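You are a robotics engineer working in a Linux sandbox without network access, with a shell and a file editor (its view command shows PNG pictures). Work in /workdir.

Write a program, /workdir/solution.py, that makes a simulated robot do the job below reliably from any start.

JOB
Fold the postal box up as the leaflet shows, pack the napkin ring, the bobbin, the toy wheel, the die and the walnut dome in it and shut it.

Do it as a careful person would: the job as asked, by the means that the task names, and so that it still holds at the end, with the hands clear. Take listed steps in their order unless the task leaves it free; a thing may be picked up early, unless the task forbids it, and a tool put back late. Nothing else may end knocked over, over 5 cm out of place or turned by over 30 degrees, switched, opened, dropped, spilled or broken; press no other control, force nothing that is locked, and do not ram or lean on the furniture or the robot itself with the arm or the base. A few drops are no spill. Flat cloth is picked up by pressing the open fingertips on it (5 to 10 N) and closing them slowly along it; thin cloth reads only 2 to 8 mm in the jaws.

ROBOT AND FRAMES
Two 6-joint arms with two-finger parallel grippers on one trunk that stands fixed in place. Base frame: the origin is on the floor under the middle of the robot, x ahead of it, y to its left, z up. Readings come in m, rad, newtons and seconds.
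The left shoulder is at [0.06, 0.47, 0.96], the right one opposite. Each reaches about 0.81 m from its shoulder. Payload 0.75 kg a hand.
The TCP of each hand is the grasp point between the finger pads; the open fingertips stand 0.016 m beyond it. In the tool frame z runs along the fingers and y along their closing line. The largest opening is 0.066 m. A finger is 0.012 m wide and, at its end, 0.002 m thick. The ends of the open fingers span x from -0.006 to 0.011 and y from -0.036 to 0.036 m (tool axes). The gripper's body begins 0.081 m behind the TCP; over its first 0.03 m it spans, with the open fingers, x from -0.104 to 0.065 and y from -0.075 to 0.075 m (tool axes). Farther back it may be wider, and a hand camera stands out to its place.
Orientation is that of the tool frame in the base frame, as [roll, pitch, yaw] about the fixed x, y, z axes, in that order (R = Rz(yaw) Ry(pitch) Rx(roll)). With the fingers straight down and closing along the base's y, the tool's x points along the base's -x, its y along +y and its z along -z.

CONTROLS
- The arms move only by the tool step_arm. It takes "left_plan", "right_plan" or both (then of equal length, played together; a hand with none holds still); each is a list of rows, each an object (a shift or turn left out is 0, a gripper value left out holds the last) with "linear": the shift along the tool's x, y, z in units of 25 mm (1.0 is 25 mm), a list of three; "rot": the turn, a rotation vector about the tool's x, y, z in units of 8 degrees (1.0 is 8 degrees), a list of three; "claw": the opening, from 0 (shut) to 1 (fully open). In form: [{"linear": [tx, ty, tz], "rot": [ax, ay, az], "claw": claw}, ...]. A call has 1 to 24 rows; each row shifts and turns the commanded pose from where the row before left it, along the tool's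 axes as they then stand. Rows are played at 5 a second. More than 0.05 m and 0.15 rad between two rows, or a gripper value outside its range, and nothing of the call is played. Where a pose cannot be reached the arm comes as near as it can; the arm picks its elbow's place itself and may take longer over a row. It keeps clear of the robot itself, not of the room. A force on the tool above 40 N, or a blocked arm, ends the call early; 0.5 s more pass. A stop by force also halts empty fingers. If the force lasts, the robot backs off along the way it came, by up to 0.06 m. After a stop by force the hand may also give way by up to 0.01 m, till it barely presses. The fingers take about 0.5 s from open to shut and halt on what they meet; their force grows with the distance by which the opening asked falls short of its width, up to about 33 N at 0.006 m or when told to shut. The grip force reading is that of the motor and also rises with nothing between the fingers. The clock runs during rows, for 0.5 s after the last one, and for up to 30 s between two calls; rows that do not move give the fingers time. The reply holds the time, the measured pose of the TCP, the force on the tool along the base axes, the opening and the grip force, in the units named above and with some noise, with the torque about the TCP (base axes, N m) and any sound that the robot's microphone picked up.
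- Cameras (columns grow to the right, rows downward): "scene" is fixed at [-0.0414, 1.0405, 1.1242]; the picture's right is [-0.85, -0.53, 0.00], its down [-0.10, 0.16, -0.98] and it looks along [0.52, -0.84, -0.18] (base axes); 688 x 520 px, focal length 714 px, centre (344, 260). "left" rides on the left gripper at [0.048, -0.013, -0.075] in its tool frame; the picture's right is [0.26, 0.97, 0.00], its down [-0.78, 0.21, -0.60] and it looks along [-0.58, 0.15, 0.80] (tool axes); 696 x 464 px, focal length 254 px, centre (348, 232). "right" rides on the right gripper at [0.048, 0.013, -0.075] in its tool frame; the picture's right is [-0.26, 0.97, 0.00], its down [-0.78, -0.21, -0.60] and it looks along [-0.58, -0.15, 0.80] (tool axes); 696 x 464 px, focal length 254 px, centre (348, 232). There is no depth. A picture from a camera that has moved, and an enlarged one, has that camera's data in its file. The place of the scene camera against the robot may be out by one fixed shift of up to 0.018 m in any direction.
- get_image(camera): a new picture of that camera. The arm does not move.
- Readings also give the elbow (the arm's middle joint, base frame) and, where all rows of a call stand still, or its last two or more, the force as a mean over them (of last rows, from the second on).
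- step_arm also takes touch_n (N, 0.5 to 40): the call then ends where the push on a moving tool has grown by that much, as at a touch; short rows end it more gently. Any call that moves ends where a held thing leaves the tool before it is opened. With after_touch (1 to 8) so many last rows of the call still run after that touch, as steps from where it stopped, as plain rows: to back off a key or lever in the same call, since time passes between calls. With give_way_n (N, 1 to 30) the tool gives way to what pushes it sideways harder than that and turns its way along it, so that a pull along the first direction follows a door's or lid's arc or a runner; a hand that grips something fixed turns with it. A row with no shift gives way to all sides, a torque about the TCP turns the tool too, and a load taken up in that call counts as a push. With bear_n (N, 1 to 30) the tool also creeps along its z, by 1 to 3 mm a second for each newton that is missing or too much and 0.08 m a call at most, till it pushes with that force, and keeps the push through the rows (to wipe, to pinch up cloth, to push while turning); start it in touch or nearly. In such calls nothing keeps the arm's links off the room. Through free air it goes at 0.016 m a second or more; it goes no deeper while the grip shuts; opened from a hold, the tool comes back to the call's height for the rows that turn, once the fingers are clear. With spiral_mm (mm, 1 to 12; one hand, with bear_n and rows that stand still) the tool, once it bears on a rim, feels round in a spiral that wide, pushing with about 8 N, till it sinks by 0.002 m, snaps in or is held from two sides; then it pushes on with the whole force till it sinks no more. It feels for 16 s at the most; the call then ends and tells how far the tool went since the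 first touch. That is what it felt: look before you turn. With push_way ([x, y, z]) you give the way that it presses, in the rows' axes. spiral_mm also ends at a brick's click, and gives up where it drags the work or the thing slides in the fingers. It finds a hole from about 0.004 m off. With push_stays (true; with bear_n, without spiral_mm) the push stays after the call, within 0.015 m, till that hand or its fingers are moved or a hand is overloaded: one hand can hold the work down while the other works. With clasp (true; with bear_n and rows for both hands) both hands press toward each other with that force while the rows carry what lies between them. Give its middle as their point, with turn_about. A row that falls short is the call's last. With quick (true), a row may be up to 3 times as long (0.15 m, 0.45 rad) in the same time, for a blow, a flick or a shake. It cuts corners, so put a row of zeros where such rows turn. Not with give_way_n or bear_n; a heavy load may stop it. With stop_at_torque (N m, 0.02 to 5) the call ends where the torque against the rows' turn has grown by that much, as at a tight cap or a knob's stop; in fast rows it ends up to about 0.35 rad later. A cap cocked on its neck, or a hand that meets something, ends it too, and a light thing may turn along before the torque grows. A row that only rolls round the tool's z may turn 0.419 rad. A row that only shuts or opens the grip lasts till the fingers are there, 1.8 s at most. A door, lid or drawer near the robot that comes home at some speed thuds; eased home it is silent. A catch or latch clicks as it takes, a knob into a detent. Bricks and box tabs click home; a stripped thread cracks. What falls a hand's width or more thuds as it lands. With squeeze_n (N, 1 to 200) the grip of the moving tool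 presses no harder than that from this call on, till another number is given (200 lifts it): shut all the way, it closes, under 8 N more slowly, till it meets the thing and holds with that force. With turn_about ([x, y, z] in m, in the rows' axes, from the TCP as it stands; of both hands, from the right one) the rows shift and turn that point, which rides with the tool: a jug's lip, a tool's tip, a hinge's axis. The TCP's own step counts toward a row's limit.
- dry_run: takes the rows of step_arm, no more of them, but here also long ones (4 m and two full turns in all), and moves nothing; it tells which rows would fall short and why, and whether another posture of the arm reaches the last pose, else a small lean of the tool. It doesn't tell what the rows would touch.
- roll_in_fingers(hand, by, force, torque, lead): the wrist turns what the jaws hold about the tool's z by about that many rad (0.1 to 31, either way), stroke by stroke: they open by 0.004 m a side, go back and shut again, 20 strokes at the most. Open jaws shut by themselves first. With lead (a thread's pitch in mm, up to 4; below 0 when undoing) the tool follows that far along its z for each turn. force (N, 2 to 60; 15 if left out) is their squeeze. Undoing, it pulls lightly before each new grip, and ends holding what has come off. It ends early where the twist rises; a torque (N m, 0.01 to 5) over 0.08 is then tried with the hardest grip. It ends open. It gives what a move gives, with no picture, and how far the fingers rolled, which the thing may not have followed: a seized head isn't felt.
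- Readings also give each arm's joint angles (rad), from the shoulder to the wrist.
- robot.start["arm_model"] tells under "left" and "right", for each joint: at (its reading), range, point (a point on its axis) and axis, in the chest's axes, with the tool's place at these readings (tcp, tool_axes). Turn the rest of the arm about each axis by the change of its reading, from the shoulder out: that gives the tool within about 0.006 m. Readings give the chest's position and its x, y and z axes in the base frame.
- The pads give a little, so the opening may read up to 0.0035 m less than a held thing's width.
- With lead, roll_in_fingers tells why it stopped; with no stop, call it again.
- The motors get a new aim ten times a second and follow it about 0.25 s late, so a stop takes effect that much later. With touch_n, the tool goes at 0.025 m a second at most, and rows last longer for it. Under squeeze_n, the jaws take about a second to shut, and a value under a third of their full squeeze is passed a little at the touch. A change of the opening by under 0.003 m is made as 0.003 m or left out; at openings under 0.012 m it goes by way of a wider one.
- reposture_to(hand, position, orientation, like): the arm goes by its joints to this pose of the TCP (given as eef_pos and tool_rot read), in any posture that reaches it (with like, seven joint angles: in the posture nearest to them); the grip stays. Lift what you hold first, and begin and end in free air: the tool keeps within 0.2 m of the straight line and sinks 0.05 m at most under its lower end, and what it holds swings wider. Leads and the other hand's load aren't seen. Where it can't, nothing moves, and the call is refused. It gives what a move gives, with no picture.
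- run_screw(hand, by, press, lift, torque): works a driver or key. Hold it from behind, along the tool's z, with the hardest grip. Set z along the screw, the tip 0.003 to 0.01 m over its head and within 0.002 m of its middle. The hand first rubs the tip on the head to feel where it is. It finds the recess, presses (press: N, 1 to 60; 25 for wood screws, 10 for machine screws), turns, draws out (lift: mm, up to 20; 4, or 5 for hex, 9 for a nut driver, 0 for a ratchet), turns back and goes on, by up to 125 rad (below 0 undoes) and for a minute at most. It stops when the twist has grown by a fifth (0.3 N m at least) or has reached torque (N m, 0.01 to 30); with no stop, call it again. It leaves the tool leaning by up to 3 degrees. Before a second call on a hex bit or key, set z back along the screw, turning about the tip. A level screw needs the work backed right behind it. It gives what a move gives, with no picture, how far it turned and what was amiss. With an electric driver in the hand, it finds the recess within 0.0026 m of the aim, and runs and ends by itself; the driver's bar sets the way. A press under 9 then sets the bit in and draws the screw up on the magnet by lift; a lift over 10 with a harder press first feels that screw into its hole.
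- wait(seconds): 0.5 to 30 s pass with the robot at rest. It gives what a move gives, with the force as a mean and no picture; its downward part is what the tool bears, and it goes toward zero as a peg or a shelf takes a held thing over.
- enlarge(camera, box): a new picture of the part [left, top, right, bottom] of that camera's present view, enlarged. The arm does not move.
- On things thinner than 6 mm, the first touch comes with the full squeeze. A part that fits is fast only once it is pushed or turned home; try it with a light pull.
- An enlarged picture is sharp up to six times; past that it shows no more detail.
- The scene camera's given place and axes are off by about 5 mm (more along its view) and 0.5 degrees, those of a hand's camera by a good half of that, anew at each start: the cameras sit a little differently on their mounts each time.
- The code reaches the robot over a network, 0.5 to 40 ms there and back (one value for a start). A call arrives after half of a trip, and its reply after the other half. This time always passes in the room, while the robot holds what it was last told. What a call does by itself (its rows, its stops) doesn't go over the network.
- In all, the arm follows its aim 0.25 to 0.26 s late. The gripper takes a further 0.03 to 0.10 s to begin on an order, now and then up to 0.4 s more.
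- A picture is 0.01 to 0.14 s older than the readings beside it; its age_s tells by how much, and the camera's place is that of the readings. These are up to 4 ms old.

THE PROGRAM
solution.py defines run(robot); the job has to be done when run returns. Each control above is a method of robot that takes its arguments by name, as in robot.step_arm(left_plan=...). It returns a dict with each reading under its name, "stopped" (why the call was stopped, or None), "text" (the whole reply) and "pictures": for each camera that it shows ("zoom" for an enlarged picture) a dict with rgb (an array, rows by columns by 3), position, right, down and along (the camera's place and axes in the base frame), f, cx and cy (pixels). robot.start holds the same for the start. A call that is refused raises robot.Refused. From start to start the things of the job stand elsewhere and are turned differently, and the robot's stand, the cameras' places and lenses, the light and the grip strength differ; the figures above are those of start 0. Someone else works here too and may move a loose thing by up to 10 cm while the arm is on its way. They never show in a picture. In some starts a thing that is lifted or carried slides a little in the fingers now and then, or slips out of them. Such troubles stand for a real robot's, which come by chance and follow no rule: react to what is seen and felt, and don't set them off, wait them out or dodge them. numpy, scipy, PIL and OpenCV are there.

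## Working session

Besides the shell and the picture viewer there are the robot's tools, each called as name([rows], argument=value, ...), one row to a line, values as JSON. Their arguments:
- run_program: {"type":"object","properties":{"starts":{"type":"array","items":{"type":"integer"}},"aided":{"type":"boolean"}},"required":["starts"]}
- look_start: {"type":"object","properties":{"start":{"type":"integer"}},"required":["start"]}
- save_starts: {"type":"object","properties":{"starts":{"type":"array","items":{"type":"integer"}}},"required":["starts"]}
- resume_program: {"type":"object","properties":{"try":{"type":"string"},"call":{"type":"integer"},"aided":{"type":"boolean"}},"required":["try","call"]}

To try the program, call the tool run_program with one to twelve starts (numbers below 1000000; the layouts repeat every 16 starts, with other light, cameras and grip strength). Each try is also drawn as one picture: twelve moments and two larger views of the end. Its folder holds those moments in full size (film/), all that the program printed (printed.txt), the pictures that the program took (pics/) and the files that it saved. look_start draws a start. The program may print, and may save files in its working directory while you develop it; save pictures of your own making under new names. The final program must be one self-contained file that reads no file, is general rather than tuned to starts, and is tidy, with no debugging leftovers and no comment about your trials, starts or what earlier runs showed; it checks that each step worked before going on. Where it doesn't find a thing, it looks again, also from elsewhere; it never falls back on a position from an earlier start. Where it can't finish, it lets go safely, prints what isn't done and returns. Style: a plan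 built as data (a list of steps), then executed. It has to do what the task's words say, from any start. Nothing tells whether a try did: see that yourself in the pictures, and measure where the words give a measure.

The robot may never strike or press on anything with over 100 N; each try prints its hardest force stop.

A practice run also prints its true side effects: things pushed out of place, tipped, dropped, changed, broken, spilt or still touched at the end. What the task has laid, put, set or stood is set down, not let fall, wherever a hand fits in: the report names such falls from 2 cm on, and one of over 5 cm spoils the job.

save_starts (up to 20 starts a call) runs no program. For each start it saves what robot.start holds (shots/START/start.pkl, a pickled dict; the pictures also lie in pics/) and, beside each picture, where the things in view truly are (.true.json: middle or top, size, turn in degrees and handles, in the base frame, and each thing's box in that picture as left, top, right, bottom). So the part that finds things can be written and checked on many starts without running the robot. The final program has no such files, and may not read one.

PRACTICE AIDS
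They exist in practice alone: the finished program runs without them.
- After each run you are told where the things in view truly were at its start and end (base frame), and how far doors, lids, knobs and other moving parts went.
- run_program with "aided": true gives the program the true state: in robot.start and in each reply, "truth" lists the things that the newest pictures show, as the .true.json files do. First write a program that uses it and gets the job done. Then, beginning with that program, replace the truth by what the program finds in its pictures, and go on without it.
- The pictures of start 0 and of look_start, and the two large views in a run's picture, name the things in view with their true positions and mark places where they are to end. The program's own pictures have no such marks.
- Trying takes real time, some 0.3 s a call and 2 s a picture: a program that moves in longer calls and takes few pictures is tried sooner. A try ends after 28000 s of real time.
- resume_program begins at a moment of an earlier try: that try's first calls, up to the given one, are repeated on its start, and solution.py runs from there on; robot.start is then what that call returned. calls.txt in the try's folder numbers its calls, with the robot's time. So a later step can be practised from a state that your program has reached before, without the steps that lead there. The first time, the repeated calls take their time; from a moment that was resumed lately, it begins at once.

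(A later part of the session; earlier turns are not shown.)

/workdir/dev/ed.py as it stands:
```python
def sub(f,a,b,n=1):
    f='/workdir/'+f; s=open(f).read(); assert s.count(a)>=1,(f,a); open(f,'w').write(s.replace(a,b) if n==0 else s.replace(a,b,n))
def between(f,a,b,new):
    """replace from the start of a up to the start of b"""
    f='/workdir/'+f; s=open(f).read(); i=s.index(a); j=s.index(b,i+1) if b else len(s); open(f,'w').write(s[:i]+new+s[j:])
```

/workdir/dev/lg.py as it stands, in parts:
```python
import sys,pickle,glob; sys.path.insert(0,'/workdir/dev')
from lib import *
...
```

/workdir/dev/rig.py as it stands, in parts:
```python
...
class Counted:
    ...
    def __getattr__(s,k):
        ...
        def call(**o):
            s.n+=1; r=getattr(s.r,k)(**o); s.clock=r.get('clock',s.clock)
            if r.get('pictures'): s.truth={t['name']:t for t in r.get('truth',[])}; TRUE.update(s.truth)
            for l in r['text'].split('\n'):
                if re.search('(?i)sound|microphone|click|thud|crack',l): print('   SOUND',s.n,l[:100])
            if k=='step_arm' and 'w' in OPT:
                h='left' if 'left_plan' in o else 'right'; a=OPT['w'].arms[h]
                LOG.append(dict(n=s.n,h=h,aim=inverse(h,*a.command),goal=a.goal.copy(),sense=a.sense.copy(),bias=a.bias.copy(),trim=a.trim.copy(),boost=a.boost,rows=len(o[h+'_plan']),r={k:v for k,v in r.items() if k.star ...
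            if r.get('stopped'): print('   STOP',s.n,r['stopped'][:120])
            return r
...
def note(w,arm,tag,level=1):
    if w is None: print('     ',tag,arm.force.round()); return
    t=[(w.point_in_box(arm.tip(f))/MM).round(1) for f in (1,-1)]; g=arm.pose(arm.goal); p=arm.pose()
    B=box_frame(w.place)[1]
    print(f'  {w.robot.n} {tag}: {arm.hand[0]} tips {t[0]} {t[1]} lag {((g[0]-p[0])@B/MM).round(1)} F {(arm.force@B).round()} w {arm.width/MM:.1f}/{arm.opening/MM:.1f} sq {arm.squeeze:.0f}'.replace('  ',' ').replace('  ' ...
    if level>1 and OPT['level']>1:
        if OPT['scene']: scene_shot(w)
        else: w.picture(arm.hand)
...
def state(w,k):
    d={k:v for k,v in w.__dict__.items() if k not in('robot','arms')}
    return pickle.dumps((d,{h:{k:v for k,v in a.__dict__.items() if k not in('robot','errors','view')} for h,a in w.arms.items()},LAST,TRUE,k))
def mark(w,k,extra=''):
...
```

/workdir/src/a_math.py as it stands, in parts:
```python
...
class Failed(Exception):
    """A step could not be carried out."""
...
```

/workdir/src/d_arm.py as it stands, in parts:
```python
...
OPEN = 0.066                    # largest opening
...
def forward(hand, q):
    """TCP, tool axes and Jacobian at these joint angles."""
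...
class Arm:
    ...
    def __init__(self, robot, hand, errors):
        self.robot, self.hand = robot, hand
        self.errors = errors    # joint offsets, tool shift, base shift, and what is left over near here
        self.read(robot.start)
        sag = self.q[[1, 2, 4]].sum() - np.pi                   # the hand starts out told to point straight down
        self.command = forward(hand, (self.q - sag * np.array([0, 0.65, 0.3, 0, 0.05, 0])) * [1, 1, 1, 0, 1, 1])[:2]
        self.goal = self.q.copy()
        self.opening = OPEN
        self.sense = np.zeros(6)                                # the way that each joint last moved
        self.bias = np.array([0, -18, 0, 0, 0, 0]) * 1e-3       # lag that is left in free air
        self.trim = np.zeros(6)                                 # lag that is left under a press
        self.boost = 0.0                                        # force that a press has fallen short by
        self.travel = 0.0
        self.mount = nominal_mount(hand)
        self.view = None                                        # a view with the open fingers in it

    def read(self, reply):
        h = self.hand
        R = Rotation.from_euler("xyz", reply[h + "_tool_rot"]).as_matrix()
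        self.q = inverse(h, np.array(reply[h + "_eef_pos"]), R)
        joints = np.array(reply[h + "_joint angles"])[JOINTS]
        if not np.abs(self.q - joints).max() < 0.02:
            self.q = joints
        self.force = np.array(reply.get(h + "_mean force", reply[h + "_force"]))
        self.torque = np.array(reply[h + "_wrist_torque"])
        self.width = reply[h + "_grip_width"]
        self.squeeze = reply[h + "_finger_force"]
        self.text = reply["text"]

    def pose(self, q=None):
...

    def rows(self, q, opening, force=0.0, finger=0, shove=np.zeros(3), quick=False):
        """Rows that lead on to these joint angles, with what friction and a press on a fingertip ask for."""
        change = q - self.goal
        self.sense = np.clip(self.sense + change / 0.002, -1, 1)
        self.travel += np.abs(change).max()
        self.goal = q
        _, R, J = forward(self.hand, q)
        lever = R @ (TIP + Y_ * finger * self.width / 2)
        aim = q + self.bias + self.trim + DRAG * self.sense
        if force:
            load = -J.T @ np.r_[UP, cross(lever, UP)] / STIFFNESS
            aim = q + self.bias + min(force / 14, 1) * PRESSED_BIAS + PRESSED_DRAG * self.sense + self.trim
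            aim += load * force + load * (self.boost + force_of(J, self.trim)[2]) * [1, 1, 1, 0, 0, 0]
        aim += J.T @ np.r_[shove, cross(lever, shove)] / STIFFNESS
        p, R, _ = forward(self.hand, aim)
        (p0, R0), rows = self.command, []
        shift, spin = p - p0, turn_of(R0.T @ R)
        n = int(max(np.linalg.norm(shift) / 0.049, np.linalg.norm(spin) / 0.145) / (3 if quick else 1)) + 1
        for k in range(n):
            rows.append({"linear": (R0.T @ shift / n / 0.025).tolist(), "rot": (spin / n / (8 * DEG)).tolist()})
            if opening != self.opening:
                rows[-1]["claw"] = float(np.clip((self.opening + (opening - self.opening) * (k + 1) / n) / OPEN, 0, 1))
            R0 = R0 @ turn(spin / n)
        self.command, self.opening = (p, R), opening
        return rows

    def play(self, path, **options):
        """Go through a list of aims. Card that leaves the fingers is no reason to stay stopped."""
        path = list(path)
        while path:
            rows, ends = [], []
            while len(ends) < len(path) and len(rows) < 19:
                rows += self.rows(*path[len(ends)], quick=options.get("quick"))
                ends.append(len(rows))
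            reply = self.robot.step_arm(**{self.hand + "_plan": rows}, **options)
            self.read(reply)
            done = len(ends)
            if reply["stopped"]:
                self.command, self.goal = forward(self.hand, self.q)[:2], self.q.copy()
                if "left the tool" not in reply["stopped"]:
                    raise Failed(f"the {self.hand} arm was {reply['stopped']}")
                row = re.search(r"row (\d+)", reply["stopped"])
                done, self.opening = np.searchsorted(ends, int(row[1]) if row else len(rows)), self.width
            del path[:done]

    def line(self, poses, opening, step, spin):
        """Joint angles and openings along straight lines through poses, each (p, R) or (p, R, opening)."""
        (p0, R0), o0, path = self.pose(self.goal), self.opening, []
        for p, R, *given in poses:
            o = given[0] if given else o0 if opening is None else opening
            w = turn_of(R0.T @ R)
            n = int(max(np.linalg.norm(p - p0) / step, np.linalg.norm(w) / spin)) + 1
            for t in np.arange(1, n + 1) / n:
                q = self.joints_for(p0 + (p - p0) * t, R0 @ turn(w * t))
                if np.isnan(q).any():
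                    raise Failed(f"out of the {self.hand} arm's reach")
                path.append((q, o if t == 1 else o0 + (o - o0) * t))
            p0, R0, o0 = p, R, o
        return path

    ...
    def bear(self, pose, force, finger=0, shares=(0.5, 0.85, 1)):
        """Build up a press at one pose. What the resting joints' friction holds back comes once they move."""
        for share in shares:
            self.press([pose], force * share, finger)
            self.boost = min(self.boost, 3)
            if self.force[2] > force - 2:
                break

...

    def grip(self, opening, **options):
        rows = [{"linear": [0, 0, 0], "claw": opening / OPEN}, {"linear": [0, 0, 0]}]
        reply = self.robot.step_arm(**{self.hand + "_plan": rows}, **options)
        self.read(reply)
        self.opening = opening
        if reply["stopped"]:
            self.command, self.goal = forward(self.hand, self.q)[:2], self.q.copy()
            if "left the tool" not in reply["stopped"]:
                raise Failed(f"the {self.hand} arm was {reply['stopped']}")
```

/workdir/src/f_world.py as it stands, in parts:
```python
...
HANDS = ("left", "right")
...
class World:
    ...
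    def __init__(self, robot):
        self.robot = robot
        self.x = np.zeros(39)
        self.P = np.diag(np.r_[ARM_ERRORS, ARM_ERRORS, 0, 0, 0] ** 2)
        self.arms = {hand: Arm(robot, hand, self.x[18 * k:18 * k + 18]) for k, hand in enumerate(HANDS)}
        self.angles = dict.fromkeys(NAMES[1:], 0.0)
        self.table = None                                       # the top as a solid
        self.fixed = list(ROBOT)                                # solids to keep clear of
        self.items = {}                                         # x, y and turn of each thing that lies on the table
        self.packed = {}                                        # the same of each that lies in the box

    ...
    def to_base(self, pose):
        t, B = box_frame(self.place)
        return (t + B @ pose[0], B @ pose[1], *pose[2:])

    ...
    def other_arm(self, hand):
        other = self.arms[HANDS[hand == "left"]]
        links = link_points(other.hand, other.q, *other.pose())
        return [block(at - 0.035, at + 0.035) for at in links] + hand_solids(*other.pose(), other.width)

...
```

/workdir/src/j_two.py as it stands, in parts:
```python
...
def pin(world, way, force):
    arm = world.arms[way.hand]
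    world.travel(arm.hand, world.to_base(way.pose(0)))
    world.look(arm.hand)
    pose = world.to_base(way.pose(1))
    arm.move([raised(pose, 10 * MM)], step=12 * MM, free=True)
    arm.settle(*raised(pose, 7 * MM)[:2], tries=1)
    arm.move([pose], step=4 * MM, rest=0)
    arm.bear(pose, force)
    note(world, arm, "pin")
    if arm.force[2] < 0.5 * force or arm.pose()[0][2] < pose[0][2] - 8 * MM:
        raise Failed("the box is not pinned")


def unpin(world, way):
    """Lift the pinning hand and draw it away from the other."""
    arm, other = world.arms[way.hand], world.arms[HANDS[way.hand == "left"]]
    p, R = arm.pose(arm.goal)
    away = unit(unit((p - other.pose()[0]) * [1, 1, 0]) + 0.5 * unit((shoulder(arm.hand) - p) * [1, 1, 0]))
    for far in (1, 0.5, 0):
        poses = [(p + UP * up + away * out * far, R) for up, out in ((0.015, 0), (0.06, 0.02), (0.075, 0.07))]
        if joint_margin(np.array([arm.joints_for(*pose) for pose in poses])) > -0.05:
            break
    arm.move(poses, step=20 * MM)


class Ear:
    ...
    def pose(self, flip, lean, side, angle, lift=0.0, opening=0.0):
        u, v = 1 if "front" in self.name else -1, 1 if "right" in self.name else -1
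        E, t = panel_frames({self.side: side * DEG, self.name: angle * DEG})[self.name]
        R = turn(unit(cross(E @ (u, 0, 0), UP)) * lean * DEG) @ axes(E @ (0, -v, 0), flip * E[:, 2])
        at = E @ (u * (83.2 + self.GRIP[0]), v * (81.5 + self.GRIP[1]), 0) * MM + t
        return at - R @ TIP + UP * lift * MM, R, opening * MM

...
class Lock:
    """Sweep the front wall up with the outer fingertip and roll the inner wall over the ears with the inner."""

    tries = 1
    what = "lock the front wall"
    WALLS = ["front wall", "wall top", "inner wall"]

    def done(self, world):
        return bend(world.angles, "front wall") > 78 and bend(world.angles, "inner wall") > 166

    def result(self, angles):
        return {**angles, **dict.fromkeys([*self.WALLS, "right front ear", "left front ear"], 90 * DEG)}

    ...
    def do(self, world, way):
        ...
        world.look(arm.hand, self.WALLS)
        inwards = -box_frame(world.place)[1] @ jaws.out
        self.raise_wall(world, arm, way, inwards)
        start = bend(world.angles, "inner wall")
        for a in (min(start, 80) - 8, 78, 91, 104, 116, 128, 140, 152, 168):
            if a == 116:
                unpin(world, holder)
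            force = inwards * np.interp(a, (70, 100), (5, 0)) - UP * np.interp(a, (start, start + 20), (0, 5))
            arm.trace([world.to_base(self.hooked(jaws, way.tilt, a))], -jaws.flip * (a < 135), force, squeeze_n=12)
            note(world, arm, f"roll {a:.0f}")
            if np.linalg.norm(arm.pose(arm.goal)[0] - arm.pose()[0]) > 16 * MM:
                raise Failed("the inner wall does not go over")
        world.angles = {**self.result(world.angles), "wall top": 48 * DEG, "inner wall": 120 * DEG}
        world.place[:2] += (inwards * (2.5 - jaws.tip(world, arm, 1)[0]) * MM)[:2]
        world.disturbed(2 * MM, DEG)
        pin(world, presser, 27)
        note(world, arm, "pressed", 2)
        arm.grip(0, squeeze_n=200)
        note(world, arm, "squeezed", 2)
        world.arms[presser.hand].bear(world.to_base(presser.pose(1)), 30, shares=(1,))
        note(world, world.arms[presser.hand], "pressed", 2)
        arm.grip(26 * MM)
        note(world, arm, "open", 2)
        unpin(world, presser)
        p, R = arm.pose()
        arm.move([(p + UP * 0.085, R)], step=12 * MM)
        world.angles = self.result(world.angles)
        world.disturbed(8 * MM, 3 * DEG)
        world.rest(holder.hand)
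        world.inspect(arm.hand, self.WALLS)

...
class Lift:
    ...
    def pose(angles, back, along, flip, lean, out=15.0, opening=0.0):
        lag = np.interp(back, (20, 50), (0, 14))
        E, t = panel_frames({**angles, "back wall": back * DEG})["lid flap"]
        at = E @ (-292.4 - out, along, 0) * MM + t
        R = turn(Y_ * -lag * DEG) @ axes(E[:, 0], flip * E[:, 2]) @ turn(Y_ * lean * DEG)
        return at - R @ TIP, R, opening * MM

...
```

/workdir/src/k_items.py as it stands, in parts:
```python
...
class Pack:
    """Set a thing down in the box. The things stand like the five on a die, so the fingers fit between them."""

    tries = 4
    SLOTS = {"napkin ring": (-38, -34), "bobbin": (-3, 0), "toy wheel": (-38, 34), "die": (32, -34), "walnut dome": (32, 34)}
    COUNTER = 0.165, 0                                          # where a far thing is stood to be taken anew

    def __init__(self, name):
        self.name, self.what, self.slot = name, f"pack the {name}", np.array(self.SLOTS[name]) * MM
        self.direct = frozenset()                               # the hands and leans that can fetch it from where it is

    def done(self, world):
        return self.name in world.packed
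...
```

View /tmp/a.png

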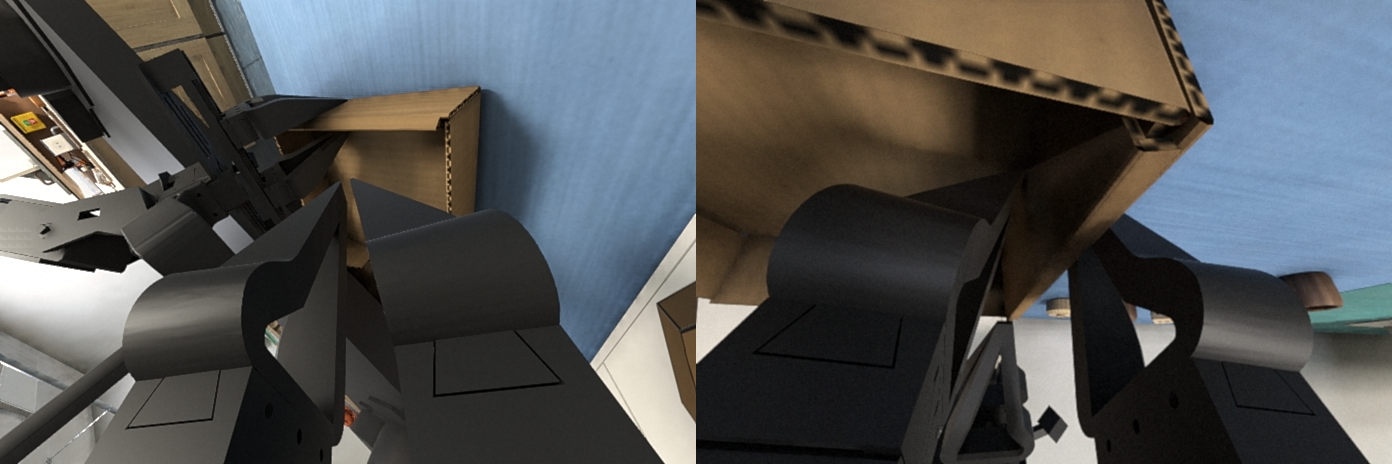

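```bash
cd /workdir; python - <<'E'
import sys; sys.path.insert(0,'/workdir/dev')
from ed import *
f='src/d_arm.py'
sub(f,"        self.view = None  ","        self.other = None                                       # the other arm\n        self.clicked = False\n        self.view = None  ")
sub(f,'        self.text = reply["text"]\n','        self.clicked = getattr(self, "clicked", False) or bool(re.search("heard:.*click", reply["text"]))\n')
sub(f,'''        self.read(robot.start)
''','''        self.clicked = False
        self.read(robot.start)
''')
sub(f,"        self.clicked = False\n        self.view","        self.view")
sub(f,'self.clicked = getattr(self, "clicked", False) or bool','self.clicked |= bool')
sub(f,'''        p, R, _ = forward(self.hand, aim)
        (p0, R0), rows''','''        return self.rows_to(*forward(self.hand, aim)[:2], opening)

    def rows_to(self, p, R, opening):
        (p0, R0), rows''')
sub(f,' / (3 if quick else 1))',')'); sub(f,', shove=np.zeros(3), quick=False):',', shove=np.zeros(3)):'); sub(f,', quick=options.get("quick"))',')')
between(f,'    def play(self','    def line(','''    def send(self, rows, **options):
        """Play rows and give the row that they were stopped in, if any. A stop leaves both arms without their aims."""
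        reply, other = self.robot.step_arm(**{self.hand + "_plan": rows}, **options), self.other
        self.read(reply)
        other.read(reply)
        if not reply["stopped"]:
            return None
        aim, self.goal, self.opening = other.command, self.q.copy(), self.width
        for arm in (self, other):
            arm.command = forward(arm.hand, arm.q)[:2]
        if "left the tool" not in reply["stopped"]:
            other.goal = other.q.copy()
            raise Failed(f"the {self.hand} arm was {reply['stopped']}")
        other.send(other.rows_to(*aim, other.opening))
        row = re.search(r"row (\\d+)", reply["stopped"])
        return int(row[1]) if row else len(rows)

    def play(self, path, **options):
        """Go through a list of aims. Card that leaves the fingers is no reason to stay stopped."""
        path = list(path)
        while path:
            rows, ends = [], []
            while len(ends) < len(path) and len(rows) < 19:
                rows += self.rows(*path[len(ends)])
                ends.append(len(rows))
            row = self.send(rows, **options)
            del path[:len(ends) if row is None else np.searchsorted(ends, row)]

''')
between(f,'    def grip(self',None,'''    def grip(self, opening, **options):
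        for _ in range(2):
            if self.send([{"linear": [0, 0, 0], "claw": opening / OPEN}, {"linear": [0, 0, 0]}], **options) is None:
                break
        self.opening = opening
''')
sub('src/f_world.py','''        self.angles = dict.fromkeys(NAMES[1:], 0.0)
''','''        self.arms["left"].other, self.arms["right"].other = self.arms["right"], self.arms["left"]
        self.angles = dict.fromkeys(NAMES[1:], 0.0)
''')
sub('src/f_world.py','other = self.arms[HANDS[hand == "left"]]\n        links','other = self.arms[hand].other\n        links')
sub('dev/rig.py',"not in('robot','errors','view')","not in('robot','errors','view','other')")
sub('dev/rig.py',"by=sys._getframe(2)","by=sys._getframe(3)")
f='src/j_two.py'
sub(f,'arm, other = world.arms[way.hand], world.arms[HANDS[way.hand == "left"]]','arm = world.arms[way.hand]')
sub(f,'p - other.pose()','p - arm.other.pose()')
sub(f,'force, squeeze_n=12)','force, squeeze_n=200)')
between(f,'        pin(world, presser, 27)','        unpin(world, presser)','''        arm.clicked = False
        pin(world, presser, 29)
        for opening in (9.5, 14, 6, 14, 9.5, 14):
            note(world, arm, "pressed", 2)
            if arm.clicked:
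                break
            arm.grip(opening * MM)
            if opening > 10:
                arm.other.bear(world.to_base(presser.pose(1)), 32, shares=(1,))
                note(world, arm.other, "more")
        arm.grip(26 * MM)
''')
sub(f,'    tries = 1\n    what = "lock','    tries = 4\n    what = "lock')
E
grep -n "quick\|\.text" src/*.py | head; sed -n 1,149p src/k_items.py
```

```text
# ---------------------------------------------------------------- carrying the things

GRIPS = {"napkin ring": (15, 7), "bobbin": (28, 10), "toy wheel": (12, 5), "die": (17, 7),
         "walnut dome": (10, 3)}                                # height of the hold and the tips' way past it, mm
LEANS = (0, 12, -12, 24, -24, 34, -34, 42, -42, 49, -49)
YAWS = np.arange(0, 360, 15) * DEG
OVER_THINGS, OVER_WALLS = 40 * MM, 52 * MM


def holding(name, at, lean, yaws, floor=TABLE):
    """Tool poses that hold a thing standing at a place, closing along each of the yaws."""
    R = box_frame(np.outer(yaws, UP))[1] @ axes(-UP, X_) @ turn(Y_ * lean * DEG)
    height, past = np.array(GRIPS[name]) * MM
    return np.asarray(at)[..., None, :2] @ np.eye(2, 3) + UP * (floor + height) + R @ (UP * past - TIP), R


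def hold_scores(world, hand, name, at, lean, yaws, opening, floor=TABLE):
    """How well a hand can hold a thing at a place, at each yaw; 1 is ample."""
    p, R = holding(name, at, lean, yaws, floor)
    p, R = np.stack([p, p + UP * 0.06], 1), np.stack([R, R], 1)
    q = world.arms[hand].joints_for(p, R)
    score = np.minimum(joint_margin(q) / 0.12, 1.3)
    i = np.flatnonzero(score > 0)
    if len(i):
        solids = world.obstacles(hand, but=name, arms=False, thick=HALF)
        gaps = [distance(placed(BODY, p[i], R[i]), solids) / 0.02, distance(fingers_at(p[i], R[i], opening), solids) / 0.006,
                (distance(link_points(hand, q[i], p[i], R[i]), solids) - 0.035) / 0.02,
                (placed(CORNERS, p[i], R[i])[..., 2] - TABLE) / 0.02]
        score[i] = np.min([score[i], *(gap.min((1, 2)) for gap in gaps)], 0)
    return score - (lean / 75) ** 2


def pick_yaws(world, name):
    """The ways in which the fingers may close on a thing, and what each costs. They set a die square by themselves."""
    if name != "die":
        return YAWS, 0
    askew = np.tile([0, 8, -8, 16, -16], 4)
    return world.items[name][2] + (np.repeat(range(0, 360, 90), 5) + askew) * DEG, (askew / 28) ** 2


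def picks(world, name):
    """The scores and yaws of each hand and lean that can pick a thing up."""
    found, (yaws, cost) = {}, pick_yaws(world, name)
    for hand, lean in product(HANDS, LEANS):
        score = hold_scores(world, hand, name, world.items[name], lean, yaws, min(OPEN, ITEMS[name][0] * MM + 0.022)) - cost
        if score.max() > 0:
            found[hand, lean] = score, yaws
    return found


def transport(world, name, options, to, floor=TABLE):
    """The best (score, hand, lean, yaw at the thing, yaw at the place) to bring a thing to a place."""
    best = (0, None)
    for (hand, lean), (first, yaws) in options.items():
        if first.max() > best[0]:
            second = hold_scores(world, hand, name, to, lean, YAWS, ITEMS[name][0] * MM + 0.008, floor)
            arm = world.arms[hand]
            qa, qb = (np.nan_to_num(arm.joints_for(*holding(name, at, lean, y)))
                      for at, y in ((world.items[name], yaws), (to, YAWS)))
            score = np.minimum(first[:, None], second) - 0.06 * np.abs(qa[:, None] - qb).max(2)
            score -= 0.01 * np.abs(qa - arm.goal).max(1)[:, None]
            i, j = np.unravel_index(score.argmax(), score.shape)
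            if score[i, j] > best[0]:
                best = score[i, j], hand, lean, yaws[i], YAWS[j]
    return best if best[1] else None


def carry(world, name, to, slot=None):
    """Bring a thing to a place on the table, or to a slot in the box."""
    width, floor = ITEMS[name][0] * MM, TABLE + 2 * HALF * (slot is not None)

    def pose(at, yaw, level_of, up=0.0):
        p, R = holding(name, at, lean, [yaw], level_of)
        return p[0] + UP * up, R[0]

    for _ in range(4):
        choice = transport(world, name, picks(world, name), to, floor)
        if choice is None:
            raise Failed(f"no hand can bring the {name} there")
        _, hand, lean, yaw, last_yaw = choice
        arm, was, wide = world.arms[hand], world.items[name].copy(), min(OPEN, width + 0.022)
        world.rest(HANDS[hand == "left"])
        world.travel(hand, (*pose(was, yaw, TABLE, 0.06), OPEN))
        world.spot(hand, name)
        if np.linalg.norm((world.items[name] - was)[:2]) < 12 * MM:
            break
    else:
        raise Failed(f"the {name} does not stay put")
    at = world.items[name]
    if name == "die":
        askew = wrap(4 * (at[2] - yaw)) / 4
        yaw += askew - np.clip(askew, -16 * DEG, 16 * DEG)
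    arm.move([(*pose(at, yaw, TABLE, 0.03), wide)], free=True)
    arm.move([pose(at, yaw, TABLE)], free=True)
    arm.grip(0, squeeze_n=18)
    note(world, arm, "took " + name, 2)
    if abs(arm.width - width + 1.5 * MM) > 6 * MM:
        raise Failed(f"the {name} is not in the fingers")
    held, low = arm.width, arm.pose()[0][2] - pose(at, yaw, TABLE)[0][2]

    def check():
        if arm.width < held - 5 * MM:
            world.lost(name, arm.tip())
            raise Failed(f"the {name} slipped out")

    arm.move([pose(at, yaw, TABLE, OVER_THINGS + low)], step=10 * MM)
    check()
    high = OVER_WALLS if slot is not None or bend(world.angles, "right side") > 10 else OVER_THINGS
    world.ferry(hand, name, pose(to, last_yaw, TABLE, high + low), high + low)
    check()
    if slot is not None:
        heading = world.place[2]
        world.look(hand)
        to, last_yaw = world.to_base((np.r_[slot, 0], np.eye(3)))[0], last_yaw + world.place[2] - heading
    arm.move([pose(to, last_yaw, floor, 12 * MM + low)], free=True)
    arm.move([pose(to, last_yaw, floor, low - MM)], step=3 * MM)
    check()
    arm.grip(min(OPEN, held + 0.009), squeeze_n=200)
    arm.move([pose(to, last_yaw, floor, 0.07)], step=10 * MM)
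    note(world, arm, "left " + name, 2)
    world.items[name] = np.r_[to[:2], last_yaw]
    if slot is not None:
        world.packed[name] = world.items.pop(name)
    return hand


class Pack:
    """Set a thing down in the box. The things stand like the five on a die, so the fingers fit between them."""

    tries = 4
    SLOTS = {"napkin ring": (-38, -34), "bobbin": (-3, 0), "toy wheel": (-38, 34), "die": (32, -34), "walnut dome": (32, 34)}
    COUNTER = 0.165, 0                                          # where a far thing is stood to be taken anew

    def __init__(self, name):
        self.name, self.what, self.slot = name, f"pack the {name}", np.array(self.SLOTS[name]) * MM
        self.direct = frozenset()                               # the hands and leans that can fetch it from where it is

    def done(self, world):
        return self.name in world.packed

    def result(self, angles):
        return angles

    def ways(self, angles):
        before = list(self.SLOTS.items())[:list(ITEMS).index(self.name)]
        walls, ways = panel_solids(angles, 2.5 * MM), []
        others = walls + [item_solid(name, np.array(slot) * MM, HALF) for name, slot in before]
```

```bash
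cd /workdir; wc -l src/*.py dev/*.py; cat solution.py; ls runs | tail -5
```

```text
    66 src/a_math.py
    94 src/b_card.py
   181 src/c_vision.py
   257 src/d_arm.py
   140 src/e_space.py
   219 src/f_world.py
    44 src/g_survey.py
   237 src/i_fold.py
   365 src/j_two.py
   174 src/k_items.py
   307 src/l_plan.py
    42 src/m_run.py
    73 dev/base.py
    17 dev/cal1.py
    34 dev/cal2.py
    21 dev/cal3.py
   141 dev/card.py
    46 dev/dry.py
     5 dev/ed.py
    29 dev/env1.py
    68 dev/exp.py
     6 dev/fake.py
    54 dev/fing1.py
     7 dev/fl.py
    44 dev/geo1.py
    13 dev/geo2.py
    23 dev/geo3.py
    26 dev/id.py
    26 dev/id2.py
     7 dev/id3.py
    18 dev/jl.py
     7 dev/jl2.py
     8 dev/lg.py
     8 dev/lib.py
    13 dev/mont.py
    15 dev/mount.py
    12 dev/plot.py
   132 dev/prim.py
    31 dev/prim2.py
    82 dev/prim3.py
   100 dev/prim4.py
    57 dev/prim5.py
    33 dev/prim6.py
   138 dev/prim7.py
   133 dev/prim8.py
    20 dev/reg.py
    15 dev/reg2.py
   105 dev/rig.py
    17 dev/stand.py
  3710 total
import sys; sys.path.insert(0,'/workdir/dev')
from rig import *
def run(robot):
    w,k=begin(robot,'071_start3',489,maxfails=0); go(w,k,13,levels={12:2})
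074_start3
075_start3
076_start3
077_start3
078_start3
```

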